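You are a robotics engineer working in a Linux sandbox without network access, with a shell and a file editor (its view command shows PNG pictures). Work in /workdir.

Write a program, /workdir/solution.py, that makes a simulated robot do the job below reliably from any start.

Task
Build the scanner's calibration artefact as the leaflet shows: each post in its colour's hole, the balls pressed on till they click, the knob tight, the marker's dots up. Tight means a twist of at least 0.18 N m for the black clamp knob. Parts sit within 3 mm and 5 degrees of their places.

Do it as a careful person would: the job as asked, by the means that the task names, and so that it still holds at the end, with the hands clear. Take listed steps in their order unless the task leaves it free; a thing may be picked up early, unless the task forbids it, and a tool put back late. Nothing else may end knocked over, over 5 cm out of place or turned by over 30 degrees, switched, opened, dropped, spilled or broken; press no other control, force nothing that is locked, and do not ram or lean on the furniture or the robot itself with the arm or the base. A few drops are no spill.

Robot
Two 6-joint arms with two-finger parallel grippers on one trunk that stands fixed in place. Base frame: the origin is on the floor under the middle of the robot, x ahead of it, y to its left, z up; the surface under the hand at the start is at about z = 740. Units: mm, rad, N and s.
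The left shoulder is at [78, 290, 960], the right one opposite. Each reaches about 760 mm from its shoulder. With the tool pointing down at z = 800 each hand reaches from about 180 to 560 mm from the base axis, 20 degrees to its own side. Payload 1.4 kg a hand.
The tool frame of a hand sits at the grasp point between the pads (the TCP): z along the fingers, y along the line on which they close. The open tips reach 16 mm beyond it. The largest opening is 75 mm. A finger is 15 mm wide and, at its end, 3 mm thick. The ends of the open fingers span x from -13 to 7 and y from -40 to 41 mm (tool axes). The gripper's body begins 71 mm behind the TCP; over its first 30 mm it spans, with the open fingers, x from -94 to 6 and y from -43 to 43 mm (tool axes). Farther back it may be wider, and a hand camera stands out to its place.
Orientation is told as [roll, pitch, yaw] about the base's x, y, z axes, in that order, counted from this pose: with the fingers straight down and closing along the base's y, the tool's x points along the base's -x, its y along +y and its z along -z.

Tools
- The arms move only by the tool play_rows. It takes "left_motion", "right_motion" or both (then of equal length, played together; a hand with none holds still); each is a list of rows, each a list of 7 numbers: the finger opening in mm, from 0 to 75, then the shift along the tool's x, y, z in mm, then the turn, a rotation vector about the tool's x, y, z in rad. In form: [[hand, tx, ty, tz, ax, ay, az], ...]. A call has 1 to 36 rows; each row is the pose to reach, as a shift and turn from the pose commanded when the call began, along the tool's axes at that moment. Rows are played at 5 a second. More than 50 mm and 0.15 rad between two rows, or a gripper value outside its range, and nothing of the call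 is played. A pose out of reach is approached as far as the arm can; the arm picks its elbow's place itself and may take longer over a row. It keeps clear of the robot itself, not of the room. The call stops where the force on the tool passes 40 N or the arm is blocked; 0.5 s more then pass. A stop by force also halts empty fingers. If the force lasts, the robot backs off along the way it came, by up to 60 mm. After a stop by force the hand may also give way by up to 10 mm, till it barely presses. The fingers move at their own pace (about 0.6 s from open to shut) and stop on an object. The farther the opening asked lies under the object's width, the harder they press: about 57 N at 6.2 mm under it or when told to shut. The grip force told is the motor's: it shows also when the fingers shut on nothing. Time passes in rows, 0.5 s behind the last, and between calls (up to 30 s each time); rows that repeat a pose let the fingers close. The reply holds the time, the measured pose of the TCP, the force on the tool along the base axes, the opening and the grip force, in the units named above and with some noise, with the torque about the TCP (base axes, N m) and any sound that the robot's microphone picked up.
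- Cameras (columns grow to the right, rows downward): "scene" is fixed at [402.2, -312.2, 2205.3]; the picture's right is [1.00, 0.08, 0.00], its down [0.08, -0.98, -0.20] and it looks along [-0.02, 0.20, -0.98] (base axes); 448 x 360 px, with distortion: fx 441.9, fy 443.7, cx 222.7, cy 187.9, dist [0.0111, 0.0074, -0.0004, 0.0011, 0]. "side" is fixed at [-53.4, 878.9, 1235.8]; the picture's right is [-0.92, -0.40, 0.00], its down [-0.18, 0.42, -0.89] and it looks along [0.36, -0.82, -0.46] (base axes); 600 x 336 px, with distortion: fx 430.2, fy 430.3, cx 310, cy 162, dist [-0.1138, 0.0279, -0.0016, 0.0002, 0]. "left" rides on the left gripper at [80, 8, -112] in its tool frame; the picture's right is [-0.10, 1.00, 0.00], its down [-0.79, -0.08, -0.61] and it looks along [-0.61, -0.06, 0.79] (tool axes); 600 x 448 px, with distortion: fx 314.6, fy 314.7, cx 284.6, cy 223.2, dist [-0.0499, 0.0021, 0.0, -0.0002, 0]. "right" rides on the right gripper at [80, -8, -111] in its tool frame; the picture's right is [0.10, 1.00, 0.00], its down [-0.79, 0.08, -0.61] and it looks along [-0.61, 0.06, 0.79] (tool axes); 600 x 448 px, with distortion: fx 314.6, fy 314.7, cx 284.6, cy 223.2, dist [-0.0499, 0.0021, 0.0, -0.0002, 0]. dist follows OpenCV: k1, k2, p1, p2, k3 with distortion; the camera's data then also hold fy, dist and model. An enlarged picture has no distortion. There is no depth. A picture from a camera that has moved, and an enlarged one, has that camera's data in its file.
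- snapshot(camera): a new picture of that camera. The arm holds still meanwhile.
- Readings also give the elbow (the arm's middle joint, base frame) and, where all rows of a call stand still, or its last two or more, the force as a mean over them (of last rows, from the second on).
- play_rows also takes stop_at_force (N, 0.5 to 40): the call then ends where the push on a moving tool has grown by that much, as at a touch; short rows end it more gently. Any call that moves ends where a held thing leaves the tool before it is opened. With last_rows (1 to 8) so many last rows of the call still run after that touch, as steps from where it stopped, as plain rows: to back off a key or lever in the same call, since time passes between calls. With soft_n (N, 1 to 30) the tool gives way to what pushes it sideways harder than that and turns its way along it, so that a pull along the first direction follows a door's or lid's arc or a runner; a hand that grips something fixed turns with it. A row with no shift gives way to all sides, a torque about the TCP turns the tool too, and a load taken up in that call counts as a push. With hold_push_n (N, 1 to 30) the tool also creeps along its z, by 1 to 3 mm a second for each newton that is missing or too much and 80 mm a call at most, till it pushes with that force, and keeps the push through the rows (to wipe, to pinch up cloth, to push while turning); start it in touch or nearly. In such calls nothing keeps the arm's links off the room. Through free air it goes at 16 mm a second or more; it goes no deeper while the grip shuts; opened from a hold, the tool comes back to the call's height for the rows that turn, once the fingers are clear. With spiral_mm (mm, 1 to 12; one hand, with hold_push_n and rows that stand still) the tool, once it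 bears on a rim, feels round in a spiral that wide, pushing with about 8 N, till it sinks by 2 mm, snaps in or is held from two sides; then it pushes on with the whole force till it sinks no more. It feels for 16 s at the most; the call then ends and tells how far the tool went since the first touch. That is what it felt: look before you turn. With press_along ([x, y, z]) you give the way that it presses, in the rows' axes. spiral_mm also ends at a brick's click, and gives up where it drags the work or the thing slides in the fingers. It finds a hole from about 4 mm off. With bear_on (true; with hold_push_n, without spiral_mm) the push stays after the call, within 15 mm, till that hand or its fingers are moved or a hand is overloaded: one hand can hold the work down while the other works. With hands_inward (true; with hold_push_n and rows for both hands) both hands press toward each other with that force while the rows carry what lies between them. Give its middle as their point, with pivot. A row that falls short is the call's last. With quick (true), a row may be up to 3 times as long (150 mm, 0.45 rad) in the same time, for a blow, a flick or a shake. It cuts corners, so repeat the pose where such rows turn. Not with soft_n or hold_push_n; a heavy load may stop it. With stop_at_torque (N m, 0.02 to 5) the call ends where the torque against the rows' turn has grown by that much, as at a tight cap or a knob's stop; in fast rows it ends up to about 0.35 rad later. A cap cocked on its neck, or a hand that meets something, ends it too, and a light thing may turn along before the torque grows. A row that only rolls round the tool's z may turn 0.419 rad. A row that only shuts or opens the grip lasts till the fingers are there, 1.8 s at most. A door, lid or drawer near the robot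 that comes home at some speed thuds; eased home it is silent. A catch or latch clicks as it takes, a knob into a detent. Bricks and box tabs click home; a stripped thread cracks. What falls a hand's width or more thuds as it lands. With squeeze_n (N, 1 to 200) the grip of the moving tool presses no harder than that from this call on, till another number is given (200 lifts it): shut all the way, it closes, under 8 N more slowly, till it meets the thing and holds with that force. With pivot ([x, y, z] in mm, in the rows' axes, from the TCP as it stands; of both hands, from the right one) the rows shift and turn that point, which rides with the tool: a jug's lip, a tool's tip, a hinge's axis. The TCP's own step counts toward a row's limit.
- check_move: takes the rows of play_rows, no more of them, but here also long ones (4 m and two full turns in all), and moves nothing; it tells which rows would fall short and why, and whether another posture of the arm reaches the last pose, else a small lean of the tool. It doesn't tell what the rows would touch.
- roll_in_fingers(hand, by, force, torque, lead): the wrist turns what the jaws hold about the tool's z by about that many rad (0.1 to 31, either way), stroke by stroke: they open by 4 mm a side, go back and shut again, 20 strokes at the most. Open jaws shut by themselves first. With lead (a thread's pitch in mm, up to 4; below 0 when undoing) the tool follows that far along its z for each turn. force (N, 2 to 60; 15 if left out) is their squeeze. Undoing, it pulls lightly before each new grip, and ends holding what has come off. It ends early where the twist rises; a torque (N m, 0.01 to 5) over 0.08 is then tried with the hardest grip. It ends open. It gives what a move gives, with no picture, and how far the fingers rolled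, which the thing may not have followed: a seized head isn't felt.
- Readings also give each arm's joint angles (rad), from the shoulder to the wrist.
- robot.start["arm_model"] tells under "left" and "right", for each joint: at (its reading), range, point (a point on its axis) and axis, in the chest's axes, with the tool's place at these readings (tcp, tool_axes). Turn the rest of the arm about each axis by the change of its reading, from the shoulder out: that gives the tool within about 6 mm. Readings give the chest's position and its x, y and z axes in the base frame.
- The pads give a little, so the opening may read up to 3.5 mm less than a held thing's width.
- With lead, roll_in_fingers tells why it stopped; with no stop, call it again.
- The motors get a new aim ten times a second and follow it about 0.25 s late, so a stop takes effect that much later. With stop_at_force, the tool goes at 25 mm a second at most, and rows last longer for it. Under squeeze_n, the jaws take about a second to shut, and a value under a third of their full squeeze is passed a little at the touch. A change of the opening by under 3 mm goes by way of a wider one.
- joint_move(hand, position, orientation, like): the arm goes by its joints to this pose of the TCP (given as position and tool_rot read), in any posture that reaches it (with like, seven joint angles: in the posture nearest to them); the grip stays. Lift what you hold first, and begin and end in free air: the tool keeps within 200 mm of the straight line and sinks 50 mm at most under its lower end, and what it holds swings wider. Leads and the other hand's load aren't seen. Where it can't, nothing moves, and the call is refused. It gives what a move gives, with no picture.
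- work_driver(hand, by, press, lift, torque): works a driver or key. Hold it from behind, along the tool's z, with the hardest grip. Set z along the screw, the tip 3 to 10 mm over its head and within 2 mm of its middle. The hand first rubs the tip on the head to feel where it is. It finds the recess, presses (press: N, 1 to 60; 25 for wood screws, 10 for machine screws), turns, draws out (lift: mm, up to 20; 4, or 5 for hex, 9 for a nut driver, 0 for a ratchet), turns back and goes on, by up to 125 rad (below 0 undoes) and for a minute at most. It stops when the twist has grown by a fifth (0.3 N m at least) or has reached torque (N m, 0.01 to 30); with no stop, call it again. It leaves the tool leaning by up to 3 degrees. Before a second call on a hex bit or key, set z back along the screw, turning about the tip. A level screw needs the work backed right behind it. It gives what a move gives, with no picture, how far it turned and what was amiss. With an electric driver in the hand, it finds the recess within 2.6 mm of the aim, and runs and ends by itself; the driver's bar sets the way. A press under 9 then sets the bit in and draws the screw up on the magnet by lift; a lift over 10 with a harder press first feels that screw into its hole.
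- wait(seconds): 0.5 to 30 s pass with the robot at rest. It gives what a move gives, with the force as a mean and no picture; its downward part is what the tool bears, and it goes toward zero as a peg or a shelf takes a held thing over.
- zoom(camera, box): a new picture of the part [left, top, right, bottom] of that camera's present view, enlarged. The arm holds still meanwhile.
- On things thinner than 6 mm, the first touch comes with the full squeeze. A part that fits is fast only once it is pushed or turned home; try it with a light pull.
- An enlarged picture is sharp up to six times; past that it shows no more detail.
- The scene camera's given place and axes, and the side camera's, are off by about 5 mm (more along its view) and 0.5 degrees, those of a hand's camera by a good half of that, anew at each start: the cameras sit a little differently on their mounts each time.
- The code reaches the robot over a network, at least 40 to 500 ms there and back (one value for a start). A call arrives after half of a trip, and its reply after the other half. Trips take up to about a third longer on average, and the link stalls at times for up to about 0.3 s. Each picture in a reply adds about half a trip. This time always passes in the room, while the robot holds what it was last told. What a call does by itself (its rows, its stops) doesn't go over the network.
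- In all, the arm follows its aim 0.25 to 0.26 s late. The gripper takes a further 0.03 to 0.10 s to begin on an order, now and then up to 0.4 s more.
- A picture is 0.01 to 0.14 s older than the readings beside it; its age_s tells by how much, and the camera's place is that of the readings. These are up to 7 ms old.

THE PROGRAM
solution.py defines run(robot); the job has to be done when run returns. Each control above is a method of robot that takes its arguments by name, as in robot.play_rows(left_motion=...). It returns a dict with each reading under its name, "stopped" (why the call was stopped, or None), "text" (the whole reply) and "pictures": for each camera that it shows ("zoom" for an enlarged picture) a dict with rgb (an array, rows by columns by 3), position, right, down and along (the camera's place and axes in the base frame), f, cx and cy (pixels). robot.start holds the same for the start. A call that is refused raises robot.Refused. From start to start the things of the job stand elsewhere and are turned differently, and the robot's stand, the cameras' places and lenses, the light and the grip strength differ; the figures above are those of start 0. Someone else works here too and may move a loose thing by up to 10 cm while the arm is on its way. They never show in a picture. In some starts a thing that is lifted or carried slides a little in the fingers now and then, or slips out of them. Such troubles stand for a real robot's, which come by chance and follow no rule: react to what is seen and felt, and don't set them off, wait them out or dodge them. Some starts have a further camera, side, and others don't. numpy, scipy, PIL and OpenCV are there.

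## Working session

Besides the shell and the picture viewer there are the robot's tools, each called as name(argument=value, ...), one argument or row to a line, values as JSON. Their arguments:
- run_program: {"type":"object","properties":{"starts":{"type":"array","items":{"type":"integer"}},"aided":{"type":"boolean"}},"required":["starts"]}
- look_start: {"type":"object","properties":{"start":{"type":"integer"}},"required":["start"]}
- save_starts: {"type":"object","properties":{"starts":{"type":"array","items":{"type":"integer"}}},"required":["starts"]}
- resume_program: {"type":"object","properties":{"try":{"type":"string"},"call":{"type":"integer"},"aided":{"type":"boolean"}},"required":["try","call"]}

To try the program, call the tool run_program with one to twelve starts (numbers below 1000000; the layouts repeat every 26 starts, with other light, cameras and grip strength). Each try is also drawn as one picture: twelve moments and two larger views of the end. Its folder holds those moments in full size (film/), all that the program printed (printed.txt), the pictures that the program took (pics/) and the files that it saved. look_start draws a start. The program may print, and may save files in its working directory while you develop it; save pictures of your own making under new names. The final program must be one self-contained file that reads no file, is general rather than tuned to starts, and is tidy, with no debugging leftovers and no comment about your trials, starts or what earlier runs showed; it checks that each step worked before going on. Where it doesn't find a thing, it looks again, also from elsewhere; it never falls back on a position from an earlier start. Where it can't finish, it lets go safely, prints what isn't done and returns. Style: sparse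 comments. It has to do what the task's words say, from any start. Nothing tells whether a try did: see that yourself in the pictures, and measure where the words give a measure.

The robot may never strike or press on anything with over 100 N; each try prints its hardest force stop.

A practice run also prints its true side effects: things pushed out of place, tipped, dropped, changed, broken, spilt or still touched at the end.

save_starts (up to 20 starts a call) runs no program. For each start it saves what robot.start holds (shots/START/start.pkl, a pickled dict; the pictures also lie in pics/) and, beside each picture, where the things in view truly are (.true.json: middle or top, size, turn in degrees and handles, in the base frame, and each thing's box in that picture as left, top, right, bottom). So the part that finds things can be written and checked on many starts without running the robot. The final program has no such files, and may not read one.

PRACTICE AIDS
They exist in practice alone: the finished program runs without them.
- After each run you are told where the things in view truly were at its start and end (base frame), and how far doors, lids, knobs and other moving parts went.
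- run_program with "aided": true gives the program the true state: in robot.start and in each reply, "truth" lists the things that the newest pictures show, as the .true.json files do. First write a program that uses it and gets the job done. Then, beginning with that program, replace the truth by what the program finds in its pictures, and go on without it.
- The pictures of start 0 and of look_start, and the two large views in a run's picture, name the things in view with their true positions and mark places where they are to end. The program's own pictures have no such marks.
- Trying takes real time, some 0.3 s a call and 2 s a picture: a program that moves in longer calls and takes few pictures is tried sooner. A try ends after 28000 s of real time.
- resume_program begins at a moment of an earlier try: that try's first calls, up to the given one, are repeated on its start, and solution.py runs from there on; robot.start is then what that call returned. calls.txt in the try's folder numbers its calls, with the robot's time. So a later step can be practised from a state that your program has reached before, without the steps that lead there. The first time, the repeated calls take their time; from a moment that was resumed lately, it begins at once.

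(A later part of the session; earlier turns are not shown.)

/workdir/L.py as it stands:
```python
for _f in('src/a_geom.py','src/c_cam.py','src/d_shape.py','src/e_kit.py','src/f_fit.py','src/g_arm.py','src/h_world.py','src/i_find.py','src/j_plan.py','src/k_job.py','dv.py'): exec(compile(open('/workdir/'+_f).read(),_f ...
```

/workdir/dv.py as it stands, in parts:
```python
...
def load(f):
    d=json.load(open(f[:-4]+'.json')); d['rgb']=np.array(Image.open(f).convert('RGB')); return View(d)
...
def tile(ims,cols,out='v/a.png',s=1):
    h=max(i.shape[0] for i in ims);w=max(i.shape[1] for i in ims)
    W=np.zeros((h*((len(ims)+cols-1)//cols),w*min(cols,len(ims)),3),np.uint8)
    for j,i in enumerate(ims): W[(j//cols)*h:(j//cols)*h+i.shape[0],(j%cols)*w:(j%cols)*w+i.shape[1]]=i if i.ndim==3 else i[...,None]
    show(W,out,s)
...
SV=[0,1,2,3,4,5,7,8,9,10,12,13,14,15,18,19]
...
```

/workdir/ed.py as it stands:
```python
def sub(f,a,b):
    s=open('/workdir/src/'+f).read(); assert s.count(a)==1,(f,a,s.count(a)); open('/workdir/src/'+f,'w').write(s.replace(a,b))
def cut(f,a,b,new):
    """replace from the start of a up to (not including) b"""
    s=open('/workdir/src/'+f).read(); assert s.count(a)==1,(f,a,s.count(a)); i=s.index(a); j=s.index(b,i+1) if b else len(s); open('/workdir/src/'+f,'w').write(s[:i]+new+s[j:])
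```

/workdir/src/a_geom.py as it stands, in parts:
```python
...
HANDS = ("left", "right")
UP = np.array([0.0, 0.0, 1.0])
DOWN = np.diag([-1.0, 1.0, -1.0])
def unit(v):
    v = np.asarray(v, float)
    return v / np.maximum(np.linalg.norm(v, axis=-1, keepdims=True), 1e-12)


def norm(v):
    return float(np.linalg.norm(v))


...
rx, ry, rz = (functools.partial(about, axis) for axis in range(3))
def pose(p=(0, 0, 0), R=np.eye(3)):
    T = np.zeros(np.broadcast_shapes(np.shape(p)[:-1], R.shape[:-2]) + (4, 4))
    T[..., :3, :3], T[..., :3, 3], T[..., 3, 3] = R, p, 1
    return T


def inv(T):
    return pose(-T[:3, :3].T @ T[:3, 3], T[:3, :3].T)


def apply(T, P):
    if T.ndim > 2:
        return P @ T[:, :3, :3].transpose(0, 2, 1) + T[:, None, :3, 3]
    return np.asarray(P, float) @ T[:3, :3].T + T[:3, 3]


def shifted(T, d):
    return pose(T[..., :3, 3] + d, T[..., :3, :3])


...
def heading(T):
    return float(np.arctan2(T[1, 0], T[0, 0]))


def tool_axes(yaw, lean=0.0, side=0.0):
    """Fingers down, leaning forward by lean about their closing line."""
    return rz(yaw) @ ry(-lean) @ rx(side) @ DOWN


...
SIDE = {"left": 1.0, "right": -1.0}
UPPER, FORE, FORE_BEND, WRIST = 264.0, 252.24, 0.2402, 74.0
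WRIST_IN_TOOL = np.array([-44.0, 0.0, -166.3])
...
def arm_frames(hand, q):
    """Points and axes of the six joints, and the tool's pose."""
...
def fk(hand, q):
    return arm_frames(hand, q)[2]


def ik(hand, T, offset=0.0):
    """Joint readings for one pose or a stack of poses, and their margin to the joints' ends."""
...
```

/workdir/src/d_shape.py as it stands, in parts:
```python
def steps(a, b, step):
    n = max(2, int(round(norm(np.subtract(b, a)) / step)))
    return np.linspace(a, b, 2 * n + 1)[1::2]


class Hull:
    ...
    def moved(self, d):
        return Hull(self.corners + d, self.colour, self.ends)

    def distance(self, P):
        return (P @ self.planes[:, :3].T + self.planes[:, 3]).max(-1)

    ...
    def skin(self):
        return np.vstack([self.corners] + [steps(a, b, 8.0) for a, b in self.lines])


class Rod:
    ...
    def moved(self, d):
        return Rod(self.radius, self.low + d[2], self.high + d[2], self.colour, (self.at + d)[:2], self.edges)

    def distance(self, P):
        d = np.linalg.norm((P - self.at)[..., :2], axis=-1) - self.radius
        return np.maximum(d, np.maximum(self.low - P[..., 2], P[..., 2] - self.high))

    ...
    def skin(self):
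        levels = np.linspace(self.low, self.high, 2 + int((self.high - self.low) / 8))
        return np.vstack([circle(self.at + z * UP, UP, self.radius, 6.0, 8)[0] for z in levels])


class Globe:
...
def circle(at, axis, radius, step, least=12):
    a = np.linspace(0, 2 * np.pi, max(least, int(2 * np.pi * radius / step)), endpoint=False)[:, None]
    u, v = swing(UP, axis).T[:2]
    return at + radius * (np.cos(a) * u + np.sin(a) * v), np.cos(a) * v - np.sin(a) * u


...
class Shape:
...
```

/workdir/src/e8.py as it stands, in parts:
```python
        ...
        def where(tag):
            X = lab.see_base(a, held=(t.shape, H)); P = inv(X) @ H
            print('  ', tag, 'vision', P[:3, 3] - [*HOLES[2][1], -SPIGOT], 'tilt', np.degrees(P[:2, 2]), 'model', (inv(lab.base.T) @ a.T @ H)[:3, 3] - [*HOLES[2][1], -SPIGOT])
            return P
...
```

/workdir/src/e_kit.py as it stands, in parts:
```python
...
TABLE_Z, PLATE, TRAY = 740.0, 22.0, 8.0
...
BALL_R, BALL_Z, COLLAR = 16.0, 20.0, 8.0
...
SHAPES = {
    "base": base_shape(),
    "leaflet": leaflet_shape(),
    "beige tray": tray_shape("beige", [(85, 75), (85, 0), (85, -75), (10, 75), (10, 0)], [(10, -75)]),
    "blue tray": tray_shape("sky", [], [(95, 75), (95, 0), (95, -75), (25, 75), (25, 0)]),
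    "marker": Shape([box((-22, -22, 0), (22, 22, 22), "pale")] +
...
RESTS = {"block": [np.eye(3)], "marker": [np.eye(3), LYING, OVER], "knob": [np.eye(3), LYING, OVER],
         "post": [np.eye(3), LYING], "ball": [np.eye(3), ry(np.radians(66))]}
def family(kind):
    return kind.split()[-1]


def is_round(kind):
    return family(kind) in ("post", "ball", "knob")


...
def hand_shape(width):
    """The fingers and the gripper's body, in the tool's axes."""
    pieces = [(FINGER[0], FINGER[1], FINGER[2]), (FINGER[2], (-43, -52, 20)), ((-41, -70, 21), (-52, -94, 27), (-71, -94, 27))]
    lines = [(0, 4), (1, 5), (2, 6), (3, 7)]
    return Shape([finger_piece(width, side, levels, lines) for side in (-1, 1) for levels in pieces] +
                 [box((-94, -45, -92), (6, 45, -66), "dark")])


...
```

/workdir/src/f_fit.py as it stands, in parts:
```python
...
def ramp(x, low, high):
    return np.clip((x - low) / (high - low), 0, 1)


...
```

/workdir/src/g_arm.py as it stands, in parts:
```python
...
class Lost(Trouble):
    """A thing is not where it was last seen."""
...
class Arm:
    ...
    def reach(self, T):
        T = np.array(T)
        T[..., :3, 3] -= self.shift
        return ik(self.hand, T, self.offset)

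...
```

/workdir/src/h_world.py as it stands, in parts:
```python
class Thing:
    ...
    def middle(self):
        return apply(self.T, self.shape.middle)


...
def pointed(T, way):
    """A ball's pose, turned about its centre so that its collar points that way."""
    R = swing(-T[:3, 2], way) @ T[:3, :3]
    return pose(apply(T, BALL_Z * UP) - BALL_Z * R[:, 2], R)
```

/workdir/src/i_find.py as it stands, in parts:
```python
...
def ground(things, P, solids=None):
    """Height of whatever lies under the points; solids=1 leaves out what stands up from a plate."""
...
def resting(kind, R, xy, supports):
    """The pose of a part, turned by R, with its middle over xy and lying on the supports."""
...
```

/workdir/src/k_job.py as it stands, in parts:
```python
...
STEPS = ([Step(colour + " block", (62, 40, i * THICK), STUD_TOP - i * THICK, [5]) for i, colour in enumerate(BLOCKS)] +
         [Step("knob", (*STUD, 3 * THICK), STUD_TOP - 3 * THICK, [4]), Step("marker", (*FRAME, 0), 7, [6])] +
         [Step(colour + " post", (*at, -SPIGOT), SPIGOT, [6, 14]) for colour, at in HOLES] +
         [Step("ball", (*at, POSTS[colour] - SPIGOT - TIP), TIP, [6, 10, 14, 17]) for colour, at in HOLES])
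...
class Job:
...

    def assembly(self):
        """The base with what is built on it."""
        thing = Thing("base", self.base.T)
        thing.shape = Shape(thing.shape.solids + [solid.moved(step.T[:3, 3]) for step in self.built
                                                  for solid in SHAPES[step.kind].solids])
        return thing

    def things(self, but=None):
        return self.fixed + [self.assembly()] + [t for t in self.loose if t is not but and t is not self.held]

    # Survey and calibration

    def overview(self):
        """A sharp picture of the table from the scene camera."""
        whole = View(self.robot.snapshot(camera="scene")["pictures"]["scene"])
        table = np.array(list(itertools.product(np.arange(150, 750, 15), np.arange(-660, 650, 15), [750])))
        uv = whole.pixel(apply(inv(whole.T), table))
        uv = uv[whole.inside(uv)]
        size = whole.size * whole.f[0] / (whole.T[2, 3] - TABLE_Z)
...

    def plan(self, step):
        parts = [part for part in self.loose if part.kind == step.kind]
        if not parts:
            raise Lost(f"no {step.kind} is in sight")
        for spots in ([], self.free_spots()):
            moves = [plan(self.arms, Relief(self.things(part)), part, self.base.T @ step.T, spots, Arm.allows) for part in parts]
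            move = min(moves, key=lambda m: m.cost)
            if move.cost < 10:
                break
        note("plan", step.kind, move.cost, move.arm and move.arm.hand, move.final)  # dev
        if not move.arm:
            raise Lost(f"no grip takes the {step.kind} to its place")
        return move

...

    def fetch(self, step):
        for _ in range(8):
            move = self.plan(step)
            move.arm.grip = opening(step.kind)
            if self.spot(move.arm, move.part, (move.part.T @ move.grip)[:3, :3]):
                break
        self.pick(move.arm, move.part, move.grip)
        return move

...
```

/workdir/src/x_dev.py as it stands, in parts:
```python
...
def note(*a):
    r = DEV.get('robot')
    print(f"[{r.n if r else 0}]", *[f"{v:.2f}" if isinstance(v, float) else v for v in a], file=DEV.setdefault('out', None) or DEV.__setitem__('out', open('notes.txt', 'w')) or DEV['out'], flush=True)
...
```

```bash
cd /workdir && cat > src/j_plan.py <<'E'


# Room for the hands, and the choice of grips.

CELL, CORNER = 2.0, np.array([-300.0, -1000.0])
SWELL = (3, 6, 12, 24)
WALL, SHELF = 650.0, np.array([165.0, 428.0, 859.0])
LEANS = {"ball": 0.42, "knob": 0.0}


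class Relief:
    """The heights of everything in the room, as maps swollen sideways by several margins."""

    def __init__(self, things):
        xy = CORNER + CELL * np.dstack(np.meshgrid(np.arange(650), np.arange(1000), indexing="ij"))
        x, y = xy[..., 0], np.abs(xy[..., 1])
        z = np.select([np.hypot(x - 60, y - 300) < 50, (x < 150) & (y < 415)], [1000, 845], TABLE_Z).astype(np.float32)
        for thing in things:
            P = apply(thing.T, thing.shape.skin)
            (a, b), (c, d) = self.cell(P.min(0) - 4), self.cell(P.max(0) + 4)
            part = xy[a:c, b:d].reshape(-1, 2)
            if len(part):
                z[a:c, b:d] = np.maximum(z[a:c, b:d], ground([thing], np.c_[part, part[:, 0]]).reshape(c - a, d - b))
        self.maps = [cv2.dilate(z, cv2.getStructuringElement(cv2.MORPH_ELLIPSE, (r + 1 - r % 2,) * 2)) for r in SWELL]

    @staticmethod
    def cell(P):
        return np.clip((P[..., :2] - CORNER) / CELL + 0.5, 0, [649, 999]).astype(int)

    def clearance(self, P, level):
        """How far points lie above whatever is near them."""
        cells = self.cell(P)
        return P[..., 2] - self.maps[level][cells[..., 0], cells[..., 1]]


@functools.lru_cache(None)
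def hand_points(width):
    """Points on the fingers, the body, the camera and the wrist, and the room that each needs below it."""
    palm = [(x, y, -66) for x in np.linspace(-94, 6, 7) for y in np.linspace(-45, 45, 7)]
    stalk = [(x, y, -110) for x in (15, 30, 45, 60) for y in (-10, 10)]
    lumps = [Globe(r, at).skin() for r, at in ((23, (84, 0, -118)), (48, WRIST_IN_TOOL), (50, (-44, 0, -240)))]
    P = np.unique(np.vstack([hand_shape(width).skin, palm, stalk, *lumps]).round(1), axis=0)
    return P, 1.2 + 0.045 * (16 - P[:, 2])


def body_room(hand, q, width):
    """For a stack of readings: how far the hand stays from where the robot keeps clear of its shelf and its arm."""
    joints, _, T = arm_frames(hand, q)
    points = hand_points(width)[0]
    P = apply(T, points[points[:, 2] > -142])
    x, y, z = P[..., 0], np.abs(P[..., 1]), P[..., 2]
    shelf = np.maximum(np.maximum(x - SHELF[0], y - SHELF[1]), z - SHELF[2])
    column = np.maximum(np.hypot(x - 60, y - 300) - 68, z - 950)
    P, along = P - joints[1][:, None], unit(joints[2] - joints[1])[:, None]
    upper = np.linalg.norm(P - (P * along).sum(-1, keepdims=True).clip(0, UPPER) * along, axis=-1) - 54
    return np.minimum(np.minimum(shelf, column), upper).min(1)


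def part_width(kind):
    return float(np.ptp(SHAPES[kind].skin[:, 1]))


def opening(kind):
    return min(75, round(part_width(kind)) + 18)


def symmetries(kind):
    n = 24 if is_round(kind) else 4 if kind == "marker" else 2
    return pose(R=rz(2 * np.pi * np.arange(n) / n))


@functools.lru_cache(None)
def grips(kind):
    """Tool poses in the part's axes, all closing along its y, and how poor a hold each one gives."""
    top = SHAPES[kind].skin[:, 2].max()
    points = {"block": [(x, z, 11, abs(x) / 15 + (z - 6) / 4) for x in (-14, 0, 14) for z in (6, 7.5, 9, 10.5)],
              "marker": [(x, z, d, abs(x) / 10 + abs(z - 11) / 8 + d / 10) for x in (-6, 0, 6) for z in (11, 15) for d in (7, 11)],
              "knob": [(0, 18, d, d / 10) for d in (7, 11)],
              "ball": [(0, BALL_Z, d, d / 6) for d in (4, 8)],
              "post": [(0, z, d, d / 6 + abs(z - 0.62 * top) / 40) for z in np.arange(top - 16, 27, -7) for d in (4, 10, 12)]}
    hand = hand_points(opening(kind))[0]
    poses, costs = [], []
    for x, z, depth, cost in points[family(kind)]:
        for lean in np.radians(np.arange(-48, 61, 6) if family(kind) == "block" else np.arange(-180, 180, 6)):
            G = pose([x, 0, z], tool_axes(0, lean)) @ pose([2, 0, -depth])
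            if SHAPES[kind].distance(apply(G, hand)).min() > 4:
                poses.append(G)
                costs.append(cost)
    return np.array(poses), np.array(costs)


def lean_of(T):
    return np.arctan2(-T[..., 2, 0], -T[..., 2, 2])


def stance_cost(arm, relief, T, width, lean=0.25, care=1.0):
    """How poor each of a stack of tool poses is: little reach or room to spare, or leaning otherwise than by lean.

    care scales what must be left to spare.
    """
    q, margin = arm.reach(T)
    margin = np.minimum(margin, arm.reach(shifted(T, 35 * UP))[1] + 0.03)
    able = (margin > 0.05 * care) & (T[..., 2, 2] < -0.4 - 0.1 * care) & (np.abs(T[..., 2, 1]) < 0.45)
    cost = np.full(margin.shape, np.inf)
    if able.any():
        S, q, (points, room) = T[able], q[able], hand_points(width)
        P = apply(S, points)
        inside = (np.abs(P[..., 1]) < WALL).all(1)
        free = [(relief.clearance(P, level) > min(care, 1) * room).all(1) & inside for level in range(3)]
        body, close = np.full(len(S), 99.0), free[0] & (S[:, 0, 3] < 380)
        if close.any():
            body[close] = body_room(arm.hand, q[close], width)
        off = np.abs(lean_of(S) - lean)
        cost[able] = (np.select(free[::-1], [0, 0.7, 3], np.inf) + np.where(body > 3 * care - 2, 4 * ramp(body, 20, 0) ** 2, np.inf) +
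                      4 * ramp(margin[able], 0.2, 0.05) ** 2 + 0.3 * np.abs(q[:, 5]) + np.abs(q[:, 4] - np.pi / 2) +
                      4 * off ** 2 + 20 * S[:, 2, 1] ** 2)
        for B in arm.barred:
            cost[able] += 4 * ((np.linalg.norm(S[:, :3, 3] - B[:3, 3], axis=1) < 45) & ((S[:, :3, :3] * B[:3, :3]).sum((1, 2)) > 2.93))
    return cost


class Rest:
    """A part's pose, with the cost of holding it there for each arm, grip and equivalent pose."""

    def __init__(self, arms, relief, kind, T, lean=0.25):
        self.tools = (T @ symmetries(kind))[None] @ grips(kind)[0][:, None]
        self.cost = np.array([stance_cost(arm, relief, self.tools, opening(kind), lean) for arm in arms])

    def tool(self, a, g):
        return self.tools[g, self.cost[a, g].argmin()]


def rest_poses(kind, R, spots):
    """Poses of a part that is turned by R and stands on one of the spots."""
    upright = abs(R[2, 2]) > 0.99
    yaws = [0] if upright and is_round(kind) else np.arange(0, 180, 30) if upright else np.arange(0, 360, 45)
    turned = [resting(kind, rz(np.radians(yaw)) @ R, (0, 0), []) for yaw in yaws]
    return [shifted(T, spot - TABLE_Z * UP) for spot in spots for T in turned]


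Move = collections.namedtuple("Move", "cost part arm grip target final")


def plan(arms, relief, part, goal, spots, enough):
    """The first move of the cheapest way to the goal; rests on the spots are tried till a way costs less than enough."""
    kind, holds = part.kind, grips(part.kind)[1]
    here = Rest(arms, relief, kind, part.T)
    if not np.isfinite(here.cost).any():
        return Move(np.inf, part, None, None, None, False)
    rests = [Rest(arms, relief, kind, goal, LEANS.get(kind, 0.25))]
    rests[0].cost = 1.5 * rests[0].cost + 8 * ramp(np.abs(lean_of(rests[0].tools)), 0.6, 1.0)
    for R in [None] + RESTS[family(kind)][:2] * bool(len(spots)):
        if R is not None:
            rests += [Rest(arms, relief, kind, T) for T in rest_poses(kind, R, spots[:24 if R[2, 2] > 0.99 else 6])]
        best = np.array([rest.cost.min(-1) for rest in rests])
        left = np.r_[0, np.full(len(rests) - 1, np.inf)]
        for _ in range(3):
            left[1:] = (best[1:] + (best + left[:, None, None]).min(0) + holds).min((1, 2)) + 4
        left[0] = 10 * (kind == "ball" and part.T[2, 2] < 0.9)
        total = best + left[:, None, None] + here.cost.min(-1) + holds
        if total.min() < enough * (1 if R is None else 2.5):
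            break
    n, a, g = np.unravel_index(total.argmin(), total.shape)
    if not np.isfinite(total[n, a, g]):
        return Move(np.inf, part, None, None, None, False)
    grip = inv(part.T) @ here.tool(a, g)
    return Move(total[n, a, g], part, arms[a], grip, rests[n].tool(a, g) @ inv(grip), n == 0)


def free_spots(kind, things, relief):
    """Level places between the trays or on them with room for a part, the handiest first."""
    corners = np.vstack([apply(t.T, t.shape.skin) for t in things if family(t.kind) in ("tray", "base")])
    sides = ConvexHull(corners[:, :2]).equations
    ring = circle(np.zeros(3), UP, SHAPES[kind].reach + 4, 8)[0]
    disk, found = np.vstack([ring * k for k in (1, 0.7, 0.35)]), []
    for x, y in itertools.product(range(240, 620, 20), range(-540, 541, 20)):
        z = -relief.clearance(disk + [x, y, 0], 0)
        level = z.max() < TABLE_Z + TRAY + 1 and relief.clearance(disk + [x, y, z.min()], 2).min() > -0.5
        if level and (sides @ [x, y, 1]).max() < 10:
            found.append((abs(np.hypot(x - 60, abs(y) - 300) - 370) + 0.1 * abs(y), np.array([x, y, z.min()])))
    spots = []
    for _, spot in sorted(found, key=lambda f: f[0]):
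        if all(norm(spot - other) > 65 for other in spots):
            spots.append(spot)
    return spots
E
cat > t44.py <<'E'
exec(open('L.py').read())
import time
NAMES = {'artefact base': 'base', 'long post': 'blue post', 'medium post': 'yellow post', 'short post': 'red post', 'large step block': 'grey block',
         'medium step block': 'orange block', 'small step block': 'green block', 'dot marker block': 'marker', 'reference ball': 'ball', 'black clamp knob': 'knob'}
class R: start=pickle.load(open('shots/0/start.pkl','rb'))
def layout(n,rng):
    F=found(n); job=Job.__new__(Job); job.fixed,job.base,job.loose,job.built,job.held=F[:3],F[3],F[4:],[],None
    tr=json.load(open(f'shots/{n}/pics/000_scene.true.json'))['things']
    for t in tr:
        if t['name']=='reference ball' and t['tilt']>30:
            b=min([p for p in job.loose if p.kind=='ball'],key=lambda p:norm(p.middle-t['centre'])); a=rng.uniform(0,6.28); k=np.radians(t['tilt'])
            b.T=pointed(shifted(b.T,(t['centre'][2]+1.5-b.middle[2])*UP),rz(a)@[np.sin(k),0,-np.cos(k)])
    job.arms=[Arm(R,h) for h in HANDS]
    for a in job.arms:
        a.offset=rng.normal(0,1,6)*[.008,.008,.008,.055,.02,.045]; q=ik(a.hand,pose([380,170*SIDE[a.hand],800],DOWN))[0]
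        a.shift=fk(a.hand,q)[:3,3]-fk(a.hand,q+a.offset)[:3,3]+rng.normal(0,1,3)*[7,5,1]
    return job
def dry(n,seed):
    rng=np.random.default_rng(seed*100+n); job=layout(n,rng); out=[]; t0=time.time()
    for step in STEPS:
        s=''
        for k in range(5):
            try: m=job.plan(step,10+5*k)
            except Lost: s+='FAIL'; m=None; break
            S=m.part.T@m.grip; s+=f"{m.arm.hand[0]}{m.cost:.0f}/{np.degrees(lean_of(S)):.0f}"
            if m.final: break
            s+=f"~{np.degrees(lean_of(m.target@m.grip)):.0f}{'u' if m.target[2,2]>.9 else 'L'}>"; m.part.T=m.target
        part=m.part if m else [p for p in job.loose if p.kind==step.kind][0]
        if not m or not m.final or k or m.cost>9: out.append(f"{len(job.built)}:{step.kind[:3]} {s}")
        job.loose.remove(part); job.built.append(step)
    print(n,f'{time.time()-t0:.0f}s',' '.join(out),flush=True)
if __name__=='__main__':
    for n in [int(a) for a in sys.argv[2:]] or SV: dry(n,int(sys.argv[1]))
E
python3 - <<'E'
exec(open('/workdir/ed.py').read())
cut('k_job.py','    def plan(self, step):','    def fetch(self, step):','''    def plan(self, step, enough):
        parts = [part for part in self.loose if part.kind == step.kind]
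        if not parts:
            raise Lost(f"no {step.kind} is in sight")
        for direct in (True, False):
            moves = []
            for part in parts:
                relief = Relief(self.things(part))
                spots = [] if direct else free_spots(part.kind, self.things(), relief)
                moves.append(plan(self.arms, relief, part, self.base.T @ step.T, spots, enough))
            move = min(moves, key=lambda m: m.cost)
            if move.cost < enough:
                break
        note("plan", step.kind, move.cost, move.arm and move.arm.hand, move.final)  # dev
        if not move.arm:
            raise Lost(f"no grip takes the {step.kind} to its place")
        return move

''')
E
echo "note=lambda *a:None" >> dv.py
(timeout 550 python3 t44.py 0 0 1 2 3 4 5 7 8 > o1.txt 2>&1 &) ; timeout 550 python3 t44.py 0 9 10 12 13 14 15 18 19 > o2.txt 2>&1; sleep 5; cat o1.txt o2.txt
```

```text
0 8s 
1 9s 14:bal r10/11~12L>l15/-30
2 8s 1:ora FAIL 14:bal r10/-18~48u>r1/18
3 7s 14:bal FAIL
4 7s 0:gre FAIL
5 8s 0:gre l8/-6~-6u>l2/18
7 8s 
8 9s 
9 8s 1:ora l12/6~6u>r7/36 14:bal r10/43~-24u>l1/30
10 12s 0:gre l19/-22~-24u>r3/6 14:bal r19/0~-24L>l8/48~-18u>l1/18
12 8s 
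13 7s 0:gre FAIL
14 8s 0:gre l7/-0~6u>r2/12 3:kno l6/12~12u>r1/18 5:red r10/48 6:red l13/-36~54u>r1/18 14:bal FAIL
15 6s 14:bal l10/48
18 12s 6:red l23/18~18L>r15/-36~54u>r1/12
19 10s 4:mar r10/35 8:yel l6/12~12u>r1/24
```

```bash
cd /workdir && cat > t45.py <<'E'
__name__='x'; exec(open('t44.py').read())
def diag(n,seed,idx):
    rng=np.random.default_rng(seed*100+n); job=layout(n,rng)
    for step in STEPS[:idx]:
        try: part=job.plan(step,10).part
        except Lost: part=[p for p in job.loose if p.kind==step.kind][0]
        job.loose.remove(part); job.built.append(step)
    step=STEPS[idx]
    for part in [p for p in job.loose if p.kind==step.kind]:
        print(n,part.kind,part.middle.round(),part.T[:3,2],np.degrees(heading(part.T)).round(),[(t.kind,(t.middle-part.middle).round().tolist()) for t in job.things(part) if norm(t.middle-part.middle)<130])
        relief=Relief(job.things(part)); w=opening(part.kind); pts,room=hand_points(w)
        for nm,T in (('here',part.T),('goal',job.base.T@step.T)):
            tools=((T@symmetries(part.kind))[None]@grips(part.kind)[0][:,None]).reshape(-1,4,4)
            for a in job.arms:
                q,m=a.reach(tools); ok=(m>0.05)&(tools[:,2,2]<-.5)&(np.abs(tools[:,2,1])<.45)
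                if not ok.any(): print('  ',nm,a.hand,'no reach',m.max()); continue
                c=(relief.clearance(apply(tools[ok],pts),0)-room); b=body_room(a.hand,q[ok],w); cm=c.min(1); i=cm.argmax()
                fin=np.isfinite(stance_cost(a,relief,tools,w))
                print('  ',nm,a.hand,ok.sum(),'best clear %.1f'%cm[i],pts[c[i].argmin()],'lean %.0f'%np.degrees(lean_of(tools[ok][i])),'body',b[cm>0].max() if (cm>0).any() else None,'finite',fin.sum(),np.degrees(np.arccos(-grips(part.kind)[0][fin.reshape(len(grips(part.kind)[0]),-1).any(1),2,2]))[[0,-1]] if fin.any() else '')
for a in sys.argv[1:]: diag(*map(int,a.split(',')))
E
python3 t45.py 2,0,1 3,0,14 4,0,0 13,0,0 14,0,14 10,0,0 5,0,0
```

```text
2 orange block [238. 374. 751.] [-0.14  0.03  0.99] 95.0 []
   here left 332 best clear 4.7 [-7. 33. 16.] lean -2 body 0.43336520958996516 finite 0 
   here right 12 best clear -13.3 [ 102.5    0.9 -104.3] lean 52 body None finite 0 
   goal left 112 best clear 15.4 [  6.  -31.2  16. ] lean 5 body 214.65856293792962 finite 88 [ 6. 48.]
   goal right 64 best clear 12.9 [  6.  -31.2  16. ] lean 29 body 209.66842848707347 finite 34 [36. 48.]
3 ball [ 377. -166.  756.] [-0.81 -0.48 -0.34] -89.0 []
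   here left 48 best clear -21.2 [ 6.  27.6 13. ] lean 15 body None finite 0 
   here right 87 best clear -9.1 [-7.  25.2 16. ] lean 3 body None finite 0 
   goal left 362 best clear 84.8 [ -7. -27.  16.] lean -0 body 253.77799325225578 finite 300 [60. 60.]
   goal right 108 best clear 81.9 [ 6.  25.2 16. ] lean 30 body 256.4965699296231 finite 89 [36. 60.]
4 grey block [259. 360. 749.] [-0.08 -0.01  1.  ] 105.0 []
   here left 348 best clear 4.2 [-7. 38. 16.] lean -1 body 42.159770189668734 finite 152 [12. 36.]
   here right 16 best clear -11.2 [ 102.5    0.9 -104.3] lean 53 body None finite 0 
   goal left 52 best clear 0.5 [  6.  -36.2  16. ] lean 36 body 254.26425473026575 finite 3 [42. 42.]
   goal right 268 best clear 4.3 [ -7.  -36.2  16. ] lean -0 body 253.09521922162094 finite 131 [12. 48.]
13 grey block [557. 435. 754.] [0.08 0.29 0.95] 165.0 [('yellow post', [-73.0, -61.0, 34.0])]
   here left 80 best clear -0.7 [ 6. 38. 16.] lean 18 body None finite 0 
   here right no reach -3.8452864087744225
   goal left 88 best clear 2.0 [  6. -38.  16.] lean 17 body 266.8612528748049 finite 14 [18. 42.]
   goal right 178 best clear 4.3 [ -7. -38.  16.] lean -1 body 219.19516766747677 finite 51 [12. 42.]
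14 ball [647. -57. 760.] [0. 0. 1.] 0.0 [('leaflet', [52.0, 18.0, -19.0])]
   here left no reach 0.17310848217474814
   here right 57 best clear -6.2 [ 95.9   5.1 -99. ] lean 42 body None finite 0 
   goal left 40 best clear 81.6 [  6.  -25.2  16. ] lean 54 body 287.82870140011755 finite 36 [42. 60.]
   goal right 62 best clear 80.3 [  6.  -16.4 -66. ] lean 36 body 279.16269964546154 finite 58 [36. 60.]
10 grey block [236. 247. 751.] [-0.15  0.    0.99] 101.0 [('orange block', [108.0, 18.0, 2.0])]
   here left 328 best clear 4.3 [  6. -38.  16.] lean 2 body 6.532886508160232 finite 12 [36. 24.]
   here right 80 best clear 1.4 [ 6. 38. 16.] lean 28 body -6.204395514175133 finite 0 
   goal left 64 best clear 1.4 [  6. -38.  16.] lean 25 body 172.94720876149165 finite 10 [24. 42.]
   goal right 128 best clear 4.3 [-7.  36.2 16. ] lean 1 body 203.19948728829434 finite 45 [ 6. 42.]
5 grey block [246. 198. 754.] [0. 0. 1.] 152.0 [('ball', [-19.0, -109.0, 6.0])]
   here left 164 best clear 4.3 [ 6. 38. 16.] lean -0 body 51.222939099708924 finite 39 [12.  0.]
   here right no reach -0.23173593823875768
   goal left 104 best clear 2.7 [ 6. 38. 16.] lean 12 body 232.6679332101561 finite 22 [12. 42.]
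   goal right 248 best clear 4.3 [ 6. 38. 16.] lean -0 body 237.93880398777497 finite 105 [12. 42.]
```

```bash
cd /workdir && python3 - <<'E'
exec(open('/workdir/ed.py').read())
sub('j_plan.py','''def opening(kind):
    return min(75, round(part_width(kind)) + 18)''','''def opening(kind, care=1.0):
    return min(75, round(part_width(kind) + 10 + 8 * max(care, 0)))''')
sub('j_plan.py','''        for lean in np.radians(np.arange(-48, 61, 6) if family(kind) == "block" else np.arange(-180, 180, 6)):
            G = pose([x, 0, z], tool_axes(0, lean)) @ pose([2, 0, -depth])
            if SHAPES[kind].distance(apply(G, hand)).min() > 4:
                poses.append(G)
                costs.append(cost)''','''        leans = np.radians(np.arange(-48, 61, 6) if family(kind) == "block" else np.arange(-180, 180, 6))
        for lean, skew in itertools.product(leans, (0, -0.25, 0.25, -0.5, 0.5) if kind == "ball" else (0,)):
            G = pose([x, 0, z], rx(skew) @ tool_axes(0, lean)) @ pose([2, 0, -depth])
            if SHAPES[kind].distance(apply(G, hand)).min() > 4:
                poses.append(G)
                costs.append(cost + 8 * abs(skew))''')
sub('j_plan.py','all closing along its y, and how poor','closing along its y unless it is a ball, and how poor')
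cut('j_plan.py','class Rest:',None,'''class Rest:
    """A part's pose, with the cost of holding it there for each arm, grip and equivalent pose.

    With tips, the fingers may also meet the part's sides aslant; shutting sets it straight.
    """

    def __init__(self, arms, relief, kind, T, care, lean=0.25, tips=(0,)):
        self.holds = np.tile(symmetries(kind), (len(tips), 1, 1))[None] @ grips(kind)[0][:, None]
        tips = np.repeat(tips, len(symmetries(kind)))
        self.tools = T @ self.holds @ pose(11 * UP, rx(tips)) @ pose(-11 * UP)
        self.cost = np.array([stance_cost(arm, relief, self.tools, opening(kind, care), lean, care) for arm in arms])
        self.cost += 20 * np.abs(tips)

    def best(self, a, g):
        """The tool's pose, and how it then holds the part."""
        s = self.cost[a, g].argmin()
        return self.tools[g, s], self.holds[g, s]


def free_spots(kind, things, relief):
    """Level places among the kit where a part could rest, the handiest first."""
    corners = np.vstack([apply(t.T, t.shape.skin) for t in things if family(t.kind) in ("tray", "base")])
    sides, ring = ConvexHull(corners[:, :2]).equations, circle(np.zeros(3), UP, 16, 6)[0]
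    found, spots = [], []
    for x, y in itertools.product(range(230, 620, 15), range(-540, 541, 15)):
        z = -relief.clearance(np.vstack([ring, 0.5 * ring]) + [x, y, 0], 0)
        if np.ptp(z) < 0.5 and z[0] < TABLE_Z + 3 + (TRAY if is_round(kind) else PLATE) and (sides @ [x, y, 1]).max() < 10:
            found.append((abs(np.hypot(x - 60, abs(y) - 300) - 370) + 0.15 * abs(y), np.array([x, y, z[0]])))
    for _, spot in sorted(found, key=lambda f: f[0]):
        if all(norm(spot - other) > 40 for other in spots):
            spots.append(spot)
    return spots


def rest_poses(kind, R, spots, relief):
    """Poses in which a part, turned by R, stands on one of the spots and clear of other things."""
    upright = abs(R[2, 2]) > 0.99
    yaws = [0] if upright and is_round(kind) else np.arange(0, 180, 30) if upright else np.arange(0, 360, 45)
    turned = [resting(kind, rz(np.radians(yaw)) @ R, (0, 0), []) for yaw in yaws]
    poses = []
    for spot, T in itertools.product(spots, turned):
        T = shifted(T, spot - TABLE_Z * UP)
        P = apply(T, SHAPES[kind].skin) * [1, 1, 0] + spot[2] * UP
        if relief.clearance(P, 2).min() > -0.5 and relief.clearance(P, 0).max() < 0.5:
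            poses.append(T)
    return poses[:120]


Move = collections.namedtuple("Move", "cost part arm grip width target", defaults=[None] * 5)


def plan(arms, relief, part, goal, spots, enough, care, direct=True, later=None):
    """The first move of the cheapest way to the goal; a move with a target only rests the part there.

    Rests on the spots are tried till a way costs little enough; later is the relief once the part rests.
    """
    kind, holds, later = part.kind, grips(part.kind)[1], later or relief
    here = Rest(arms, relief, kind, part.T, care, tips=(0,) if is_round(kind) else (0, -0.06, 0.06, -0.12, 0.12))
    if not np.isfinite(here.cost).any():
        return Move(np.inf)
    rests = [Rest(arms, relief, kind, goal, care, LEANS.get(kind, 0.25))]
    rests[0].cost = 1.5 * rests[0].cost + 8 * ramp(np.abs(lean_of(rests[0].tools)), 0.6, 1.0)
    for R in [None] + RESTS[family(kind)][:2] * bool(spots):
        if R is not None:
            rests += [Rest(arms, later, kind, T, care) for T in rest_poses(kind, R, spots, later)]
        best = np.array([rest.cost.min(-1) for rest in rests])
        left = np.r_[0, np.full(len(rests) - 1, np.inf)]
        for _ in range(3):
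            left[1:] = (best[1:] + (best + left[:, None, None]).min(0) + holds).min((1, 2)) + 4
        left[0] = 10 * (kind == "ball" and part.T[2, 2] < 0.9) if direct else np.inf
        total = best + left[:, None, None] + here.cost.min(-1) + holds
        if total.min() < enough * (1 if R is None else 2.5):
            break
    n, a, g = np.unravel_index(total.argmin(), total.shape)
    if not np.isfinite(total[n, a, g]):
        return Move(np.inf)
    tool, hold = here.best(a, g)
    target = rests[n].best(a, g)[0] @ inv(hold) if n else None
    return Move(total[n, a, g], part, arms[a], inv(part.T) @ tool, opening(kind, care), target)
''')
cut('k_job.py','    def assembly(self):','    # Survey','''    def assembly(self, steps=None):
        """The base with what is built on it, or with the parts of these steps."""
        thing = Thing("base", self.base.T)
        thing.shape = Shape(thing.shape.solids + [solid.moved(step.T[:3, 3]) for step in steps or self.built
                                                  for solid in SHAPES[step.kind].solids])
        return thing

    def things(self, but=None, steps=None):
        return self.fixed + [self.assembly(steps)] + [t for t in self.loose if t is not but and t is not self.held]

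''')
cut('k_job.py','    def plan(self, step, enough):','    def fetch(self, step):','''    def plan(self, step, parts, enough, **options):
        """The cheapest first move for any of these parts, with less to spare only where nothing else goes."""
        for care, resting in itertools.product((1.0, 0.5, 0.0, -0.6), (False, True)):
            moves = []
            for part in parts:
                relief = Relief(self.things(part))
                spots = free_spots(part.kind, self.things(), relief) if resting else []
                moves.append(plan(self.arms, relief, part, self.base.T @ step.T, spots, enough, care, **options))
            move = min(moves, key=lambda m: m.cost)
            if move.cost < (np.inf if resting else enough):
                break
        note("plan", step.kind, care, move.cost, move.arm and move.arm.hand, move.target is None)  # dev
        return move

    def in_the_way(self, step):
        """A move that takes a later part out from where this step's part would shut it in, or None."""
        now = self.built + [step]
        for part in self.loose:
            turn = max((s for s in STEPS if s.kind == part.kind), key=STEPS.index)
            if turn is not step and norm((part.middle - self.base.T[:3, 3])[:2]) < 300:
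                before, after, last = (Relief(self.things(part, steps)) for steps in (self.built, now, STEPS[:STEPS.index(turn)]))
                costs = [Rest(self.arms, relief, part.kind, part.T, 1.0).cost.min() for relief in (before, after)]
                if costs[1] > costs[0] + 5:
                    move = self.plan(turn, [part], 10, direct=False, later=last)
                    if move.arm:
                        return move
        return None

''')
s=open('t44.py').read()
a=s.index("    for step in STEPS:\n        s=''"); b=s.index("    print(n,f'")
s=s[:a]+'''    for step in STEPS:
        s=''
        for k in range(3):
            m=job.in_the_way(step)
            if not m: break
            s+=f"[{m.part.kind} {m.arm.hand[0]}{m.cost:.0f}/{np.degrees(lean_of(m.part.T@m.grip)):.0f}]"; m.part.T=m.target
        for k in range(5):
            m=job.plan(step,[p for p in job.loose if p.kind==step.kind],10+5*k)
            if not m.arm: s+='FAIL'; m=None; break
            S=m.part.T@m.grip; s+=f"{m.arm.hand[0]}{m.cost:.0f}/{np.degrees(lean_of(S)):.0f}"+(f"w{m.width}" if m.width!=opening(step.kind) else '')
            if m.target is None: break
            s+=f"~{np.degrees(lean_of(m.target@m.grip)):.0f}{'u' if m.target[2,2]>.9 else 'L'}>"; m.part.T=m.target
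        part=m.part if m else [p for p in job.loose if p.kind==step.kind][0]
        if not m or k or m.cost>9 or 'w' in s or '[' in s: out.append(f"{len(job.built)}:{step.kind[:3]} {s}")
        job.loose.remove(part); job.built.append(step)
'''+s[b:]
open('t44.py','w').write(s)
E
(timeout 550 python3 t44.py 0 0 1 2 3 4 5 7 8 > o1.txt 2>&1 &) ; timeout 550 python3 t44.py 0 9 10 12 13 14 15 18 19 > o2.txt 2>&1; sleep 5; cat o1.txt o2.txt
```

```text
0 41s 
1 51s 14:bal r9/11~12L>r14/-30
2 53s 14:bal r10/-18~48u>r1/24
3 83s 14:bal r20/43w42~-10L>l14/-30
4 36s 0:gre l7/7~6u>r1/6
5 56s 
7 48s 
8 36s 
9 51s 1:ora l12/6~6u>r7/36 14:bal r10/43~-24u>l1/30
10 60s 0:gre l13/2~0u>r1/6 14:bal r17/0~-24L>l15/-30
12 33s 
13 50s 
14 58s 0:gre l7/-0~6u>r2/12 3:kno l6/12~12u>r1/18 5:red r10/48 6:red l13/-36~54u>r1/12 12:bal [ball r11/36]r1/30
15 39s 14:bal l10/48
18 55s 6:red l19/6~6L>r12/-36~54u>r1/12
19 62s 4:mar r10/35 8:yel l6/12~12u>r1/24
```

```bash
cd /workdir && ls -la src/*.py | grep -v "src/e[0-9]" && grep -n "def " src/k_job.py && cat o1.txt o2.txt
```

```text
-rw-r--r-- 1 agent agent  4896 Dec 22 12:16 src/a_geom.py
-rw-r--r-- 1 agent agent  1679 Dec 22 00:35 src/b_arm0.py
-rw-r--r-- 1 agent agent  1469 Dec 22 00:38 src/c_cam.py
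-rw-r--r-- 1 agent agent  6289 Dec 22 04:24 src/d_shape.py
-rw-r--r-- 1 agent agent  4561 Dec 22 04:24 src/e_kit.py
-rw-r--r-- 1 agent agent  9442 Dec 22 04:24 src/f_fit.py
-rw-r--r-- 1 agent agent  9327 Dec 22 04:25 src/g_arm.py
-rw-r--r-- 1 agent agent  7065 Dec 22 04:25 src/h_world.py
-rw-r--r-- 1 agent agent  9219 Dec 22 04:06 src/i_find.py
-rw-r--r-- 1 agent agent 10063 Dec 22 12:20 src/j_plan.py
-rw-r--r-- 1 agent agent 28418 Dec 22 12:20 src/k_job.py
-rw-r--r-- 1 agent agent  3737 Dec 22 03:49 src/x_dev.py
-rw-r--r-- 1 agent agent   384 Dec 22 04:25 src/z_run.py
6:    def __init__(self, kind, place, entry, forces):
9:    def holds(self, goal, T):
13:    def goal(self, B, T):
30:def longest(flags):
37:    def __init__(self, robot):
45:    def assembly(self, steps=None):
52:    def things(self, but=None, steps=None):
57:    def overview(self):
72:    def survey(self):
85:    def likeliest(self, picture, kind, count):
96:    def calibrate(self, arm):
110:    def travel(self, arm, T, land=True):
117:    def park(self, but=None):
123:    def move(self, arm, T, land):
142:    def near(self, part):
145:    def views(self, arm, part, R):
155:    def sight(self, arm, part, search, tilt=0.02):
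161:        def attempt(T):
176:    def spot(self, arm, part, R):
195:    def find_collar(self, arm, part):
207:    def sight_held(self, slack, picture=None):
217:        def attempt(H, slack):
229:    def sight_base(self, arm, at, others, pictures=()):
250:    def plan(self, step, parts, enough, **options):
264:    def in_the_way(self, step):
278:    def fetch(self, step):
287:    def pick(self, arm, part, G):
313:    def let_go(self, arm, kind):
319:    def stance(self, poses, lean):
326:    def put_down(self, target=None):
344:    def height(self, goal):
347:    def measure(self, step, slack):
355:    def aim(self, step, miss):
371:    def sink(self, step, goal):
385:    def seat(self, step):
410:    def confirm(self, arm, step, part):
429:    def turning_stance(self, part):
445:    def tighten(self, step, part):
452:        def sweep(start, end, sink, **options):
490:    def build(self, step):
506:    def withdraw(self):
515:    def recover(self, trouble, again):
523:    def work(self):
534:    def finish(self, step):
550:    def close(self):
0 41s 
1 51s 14:bal r9/11~12L>r14/-30
2 53s 14:bal r10/-18~48u>r1/24
3 83s 14:bal r20/43w42~-10L>l14/-30
4 36s 0:gre l7/7~6u>r1/6
5 56s 
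7 48s 
8 36s 
9 51s 1:ora l12/6~6u>r7/36 14:bal r10/43~-24u>l1/30
10 60s 0:gre l13/2~0u>r1/6 14:bal r17/0~-24L>l15/-30
12 33s 
13 50s 
14 58s 0:gre l7/-0~6u>r2/12 3:kno l6/12~12u>r1/18 5:red r10/48 6:red l13/-36~54u>r1/12 12:bal [ball r11/36]r1/30
15 39s 14:bal l10/48
18 55s 6:red l19/6~6L>r12/-36~54u>r1/12
19 62s 4:mar r10/35 8:yel l6/12~12u>r1/24
```

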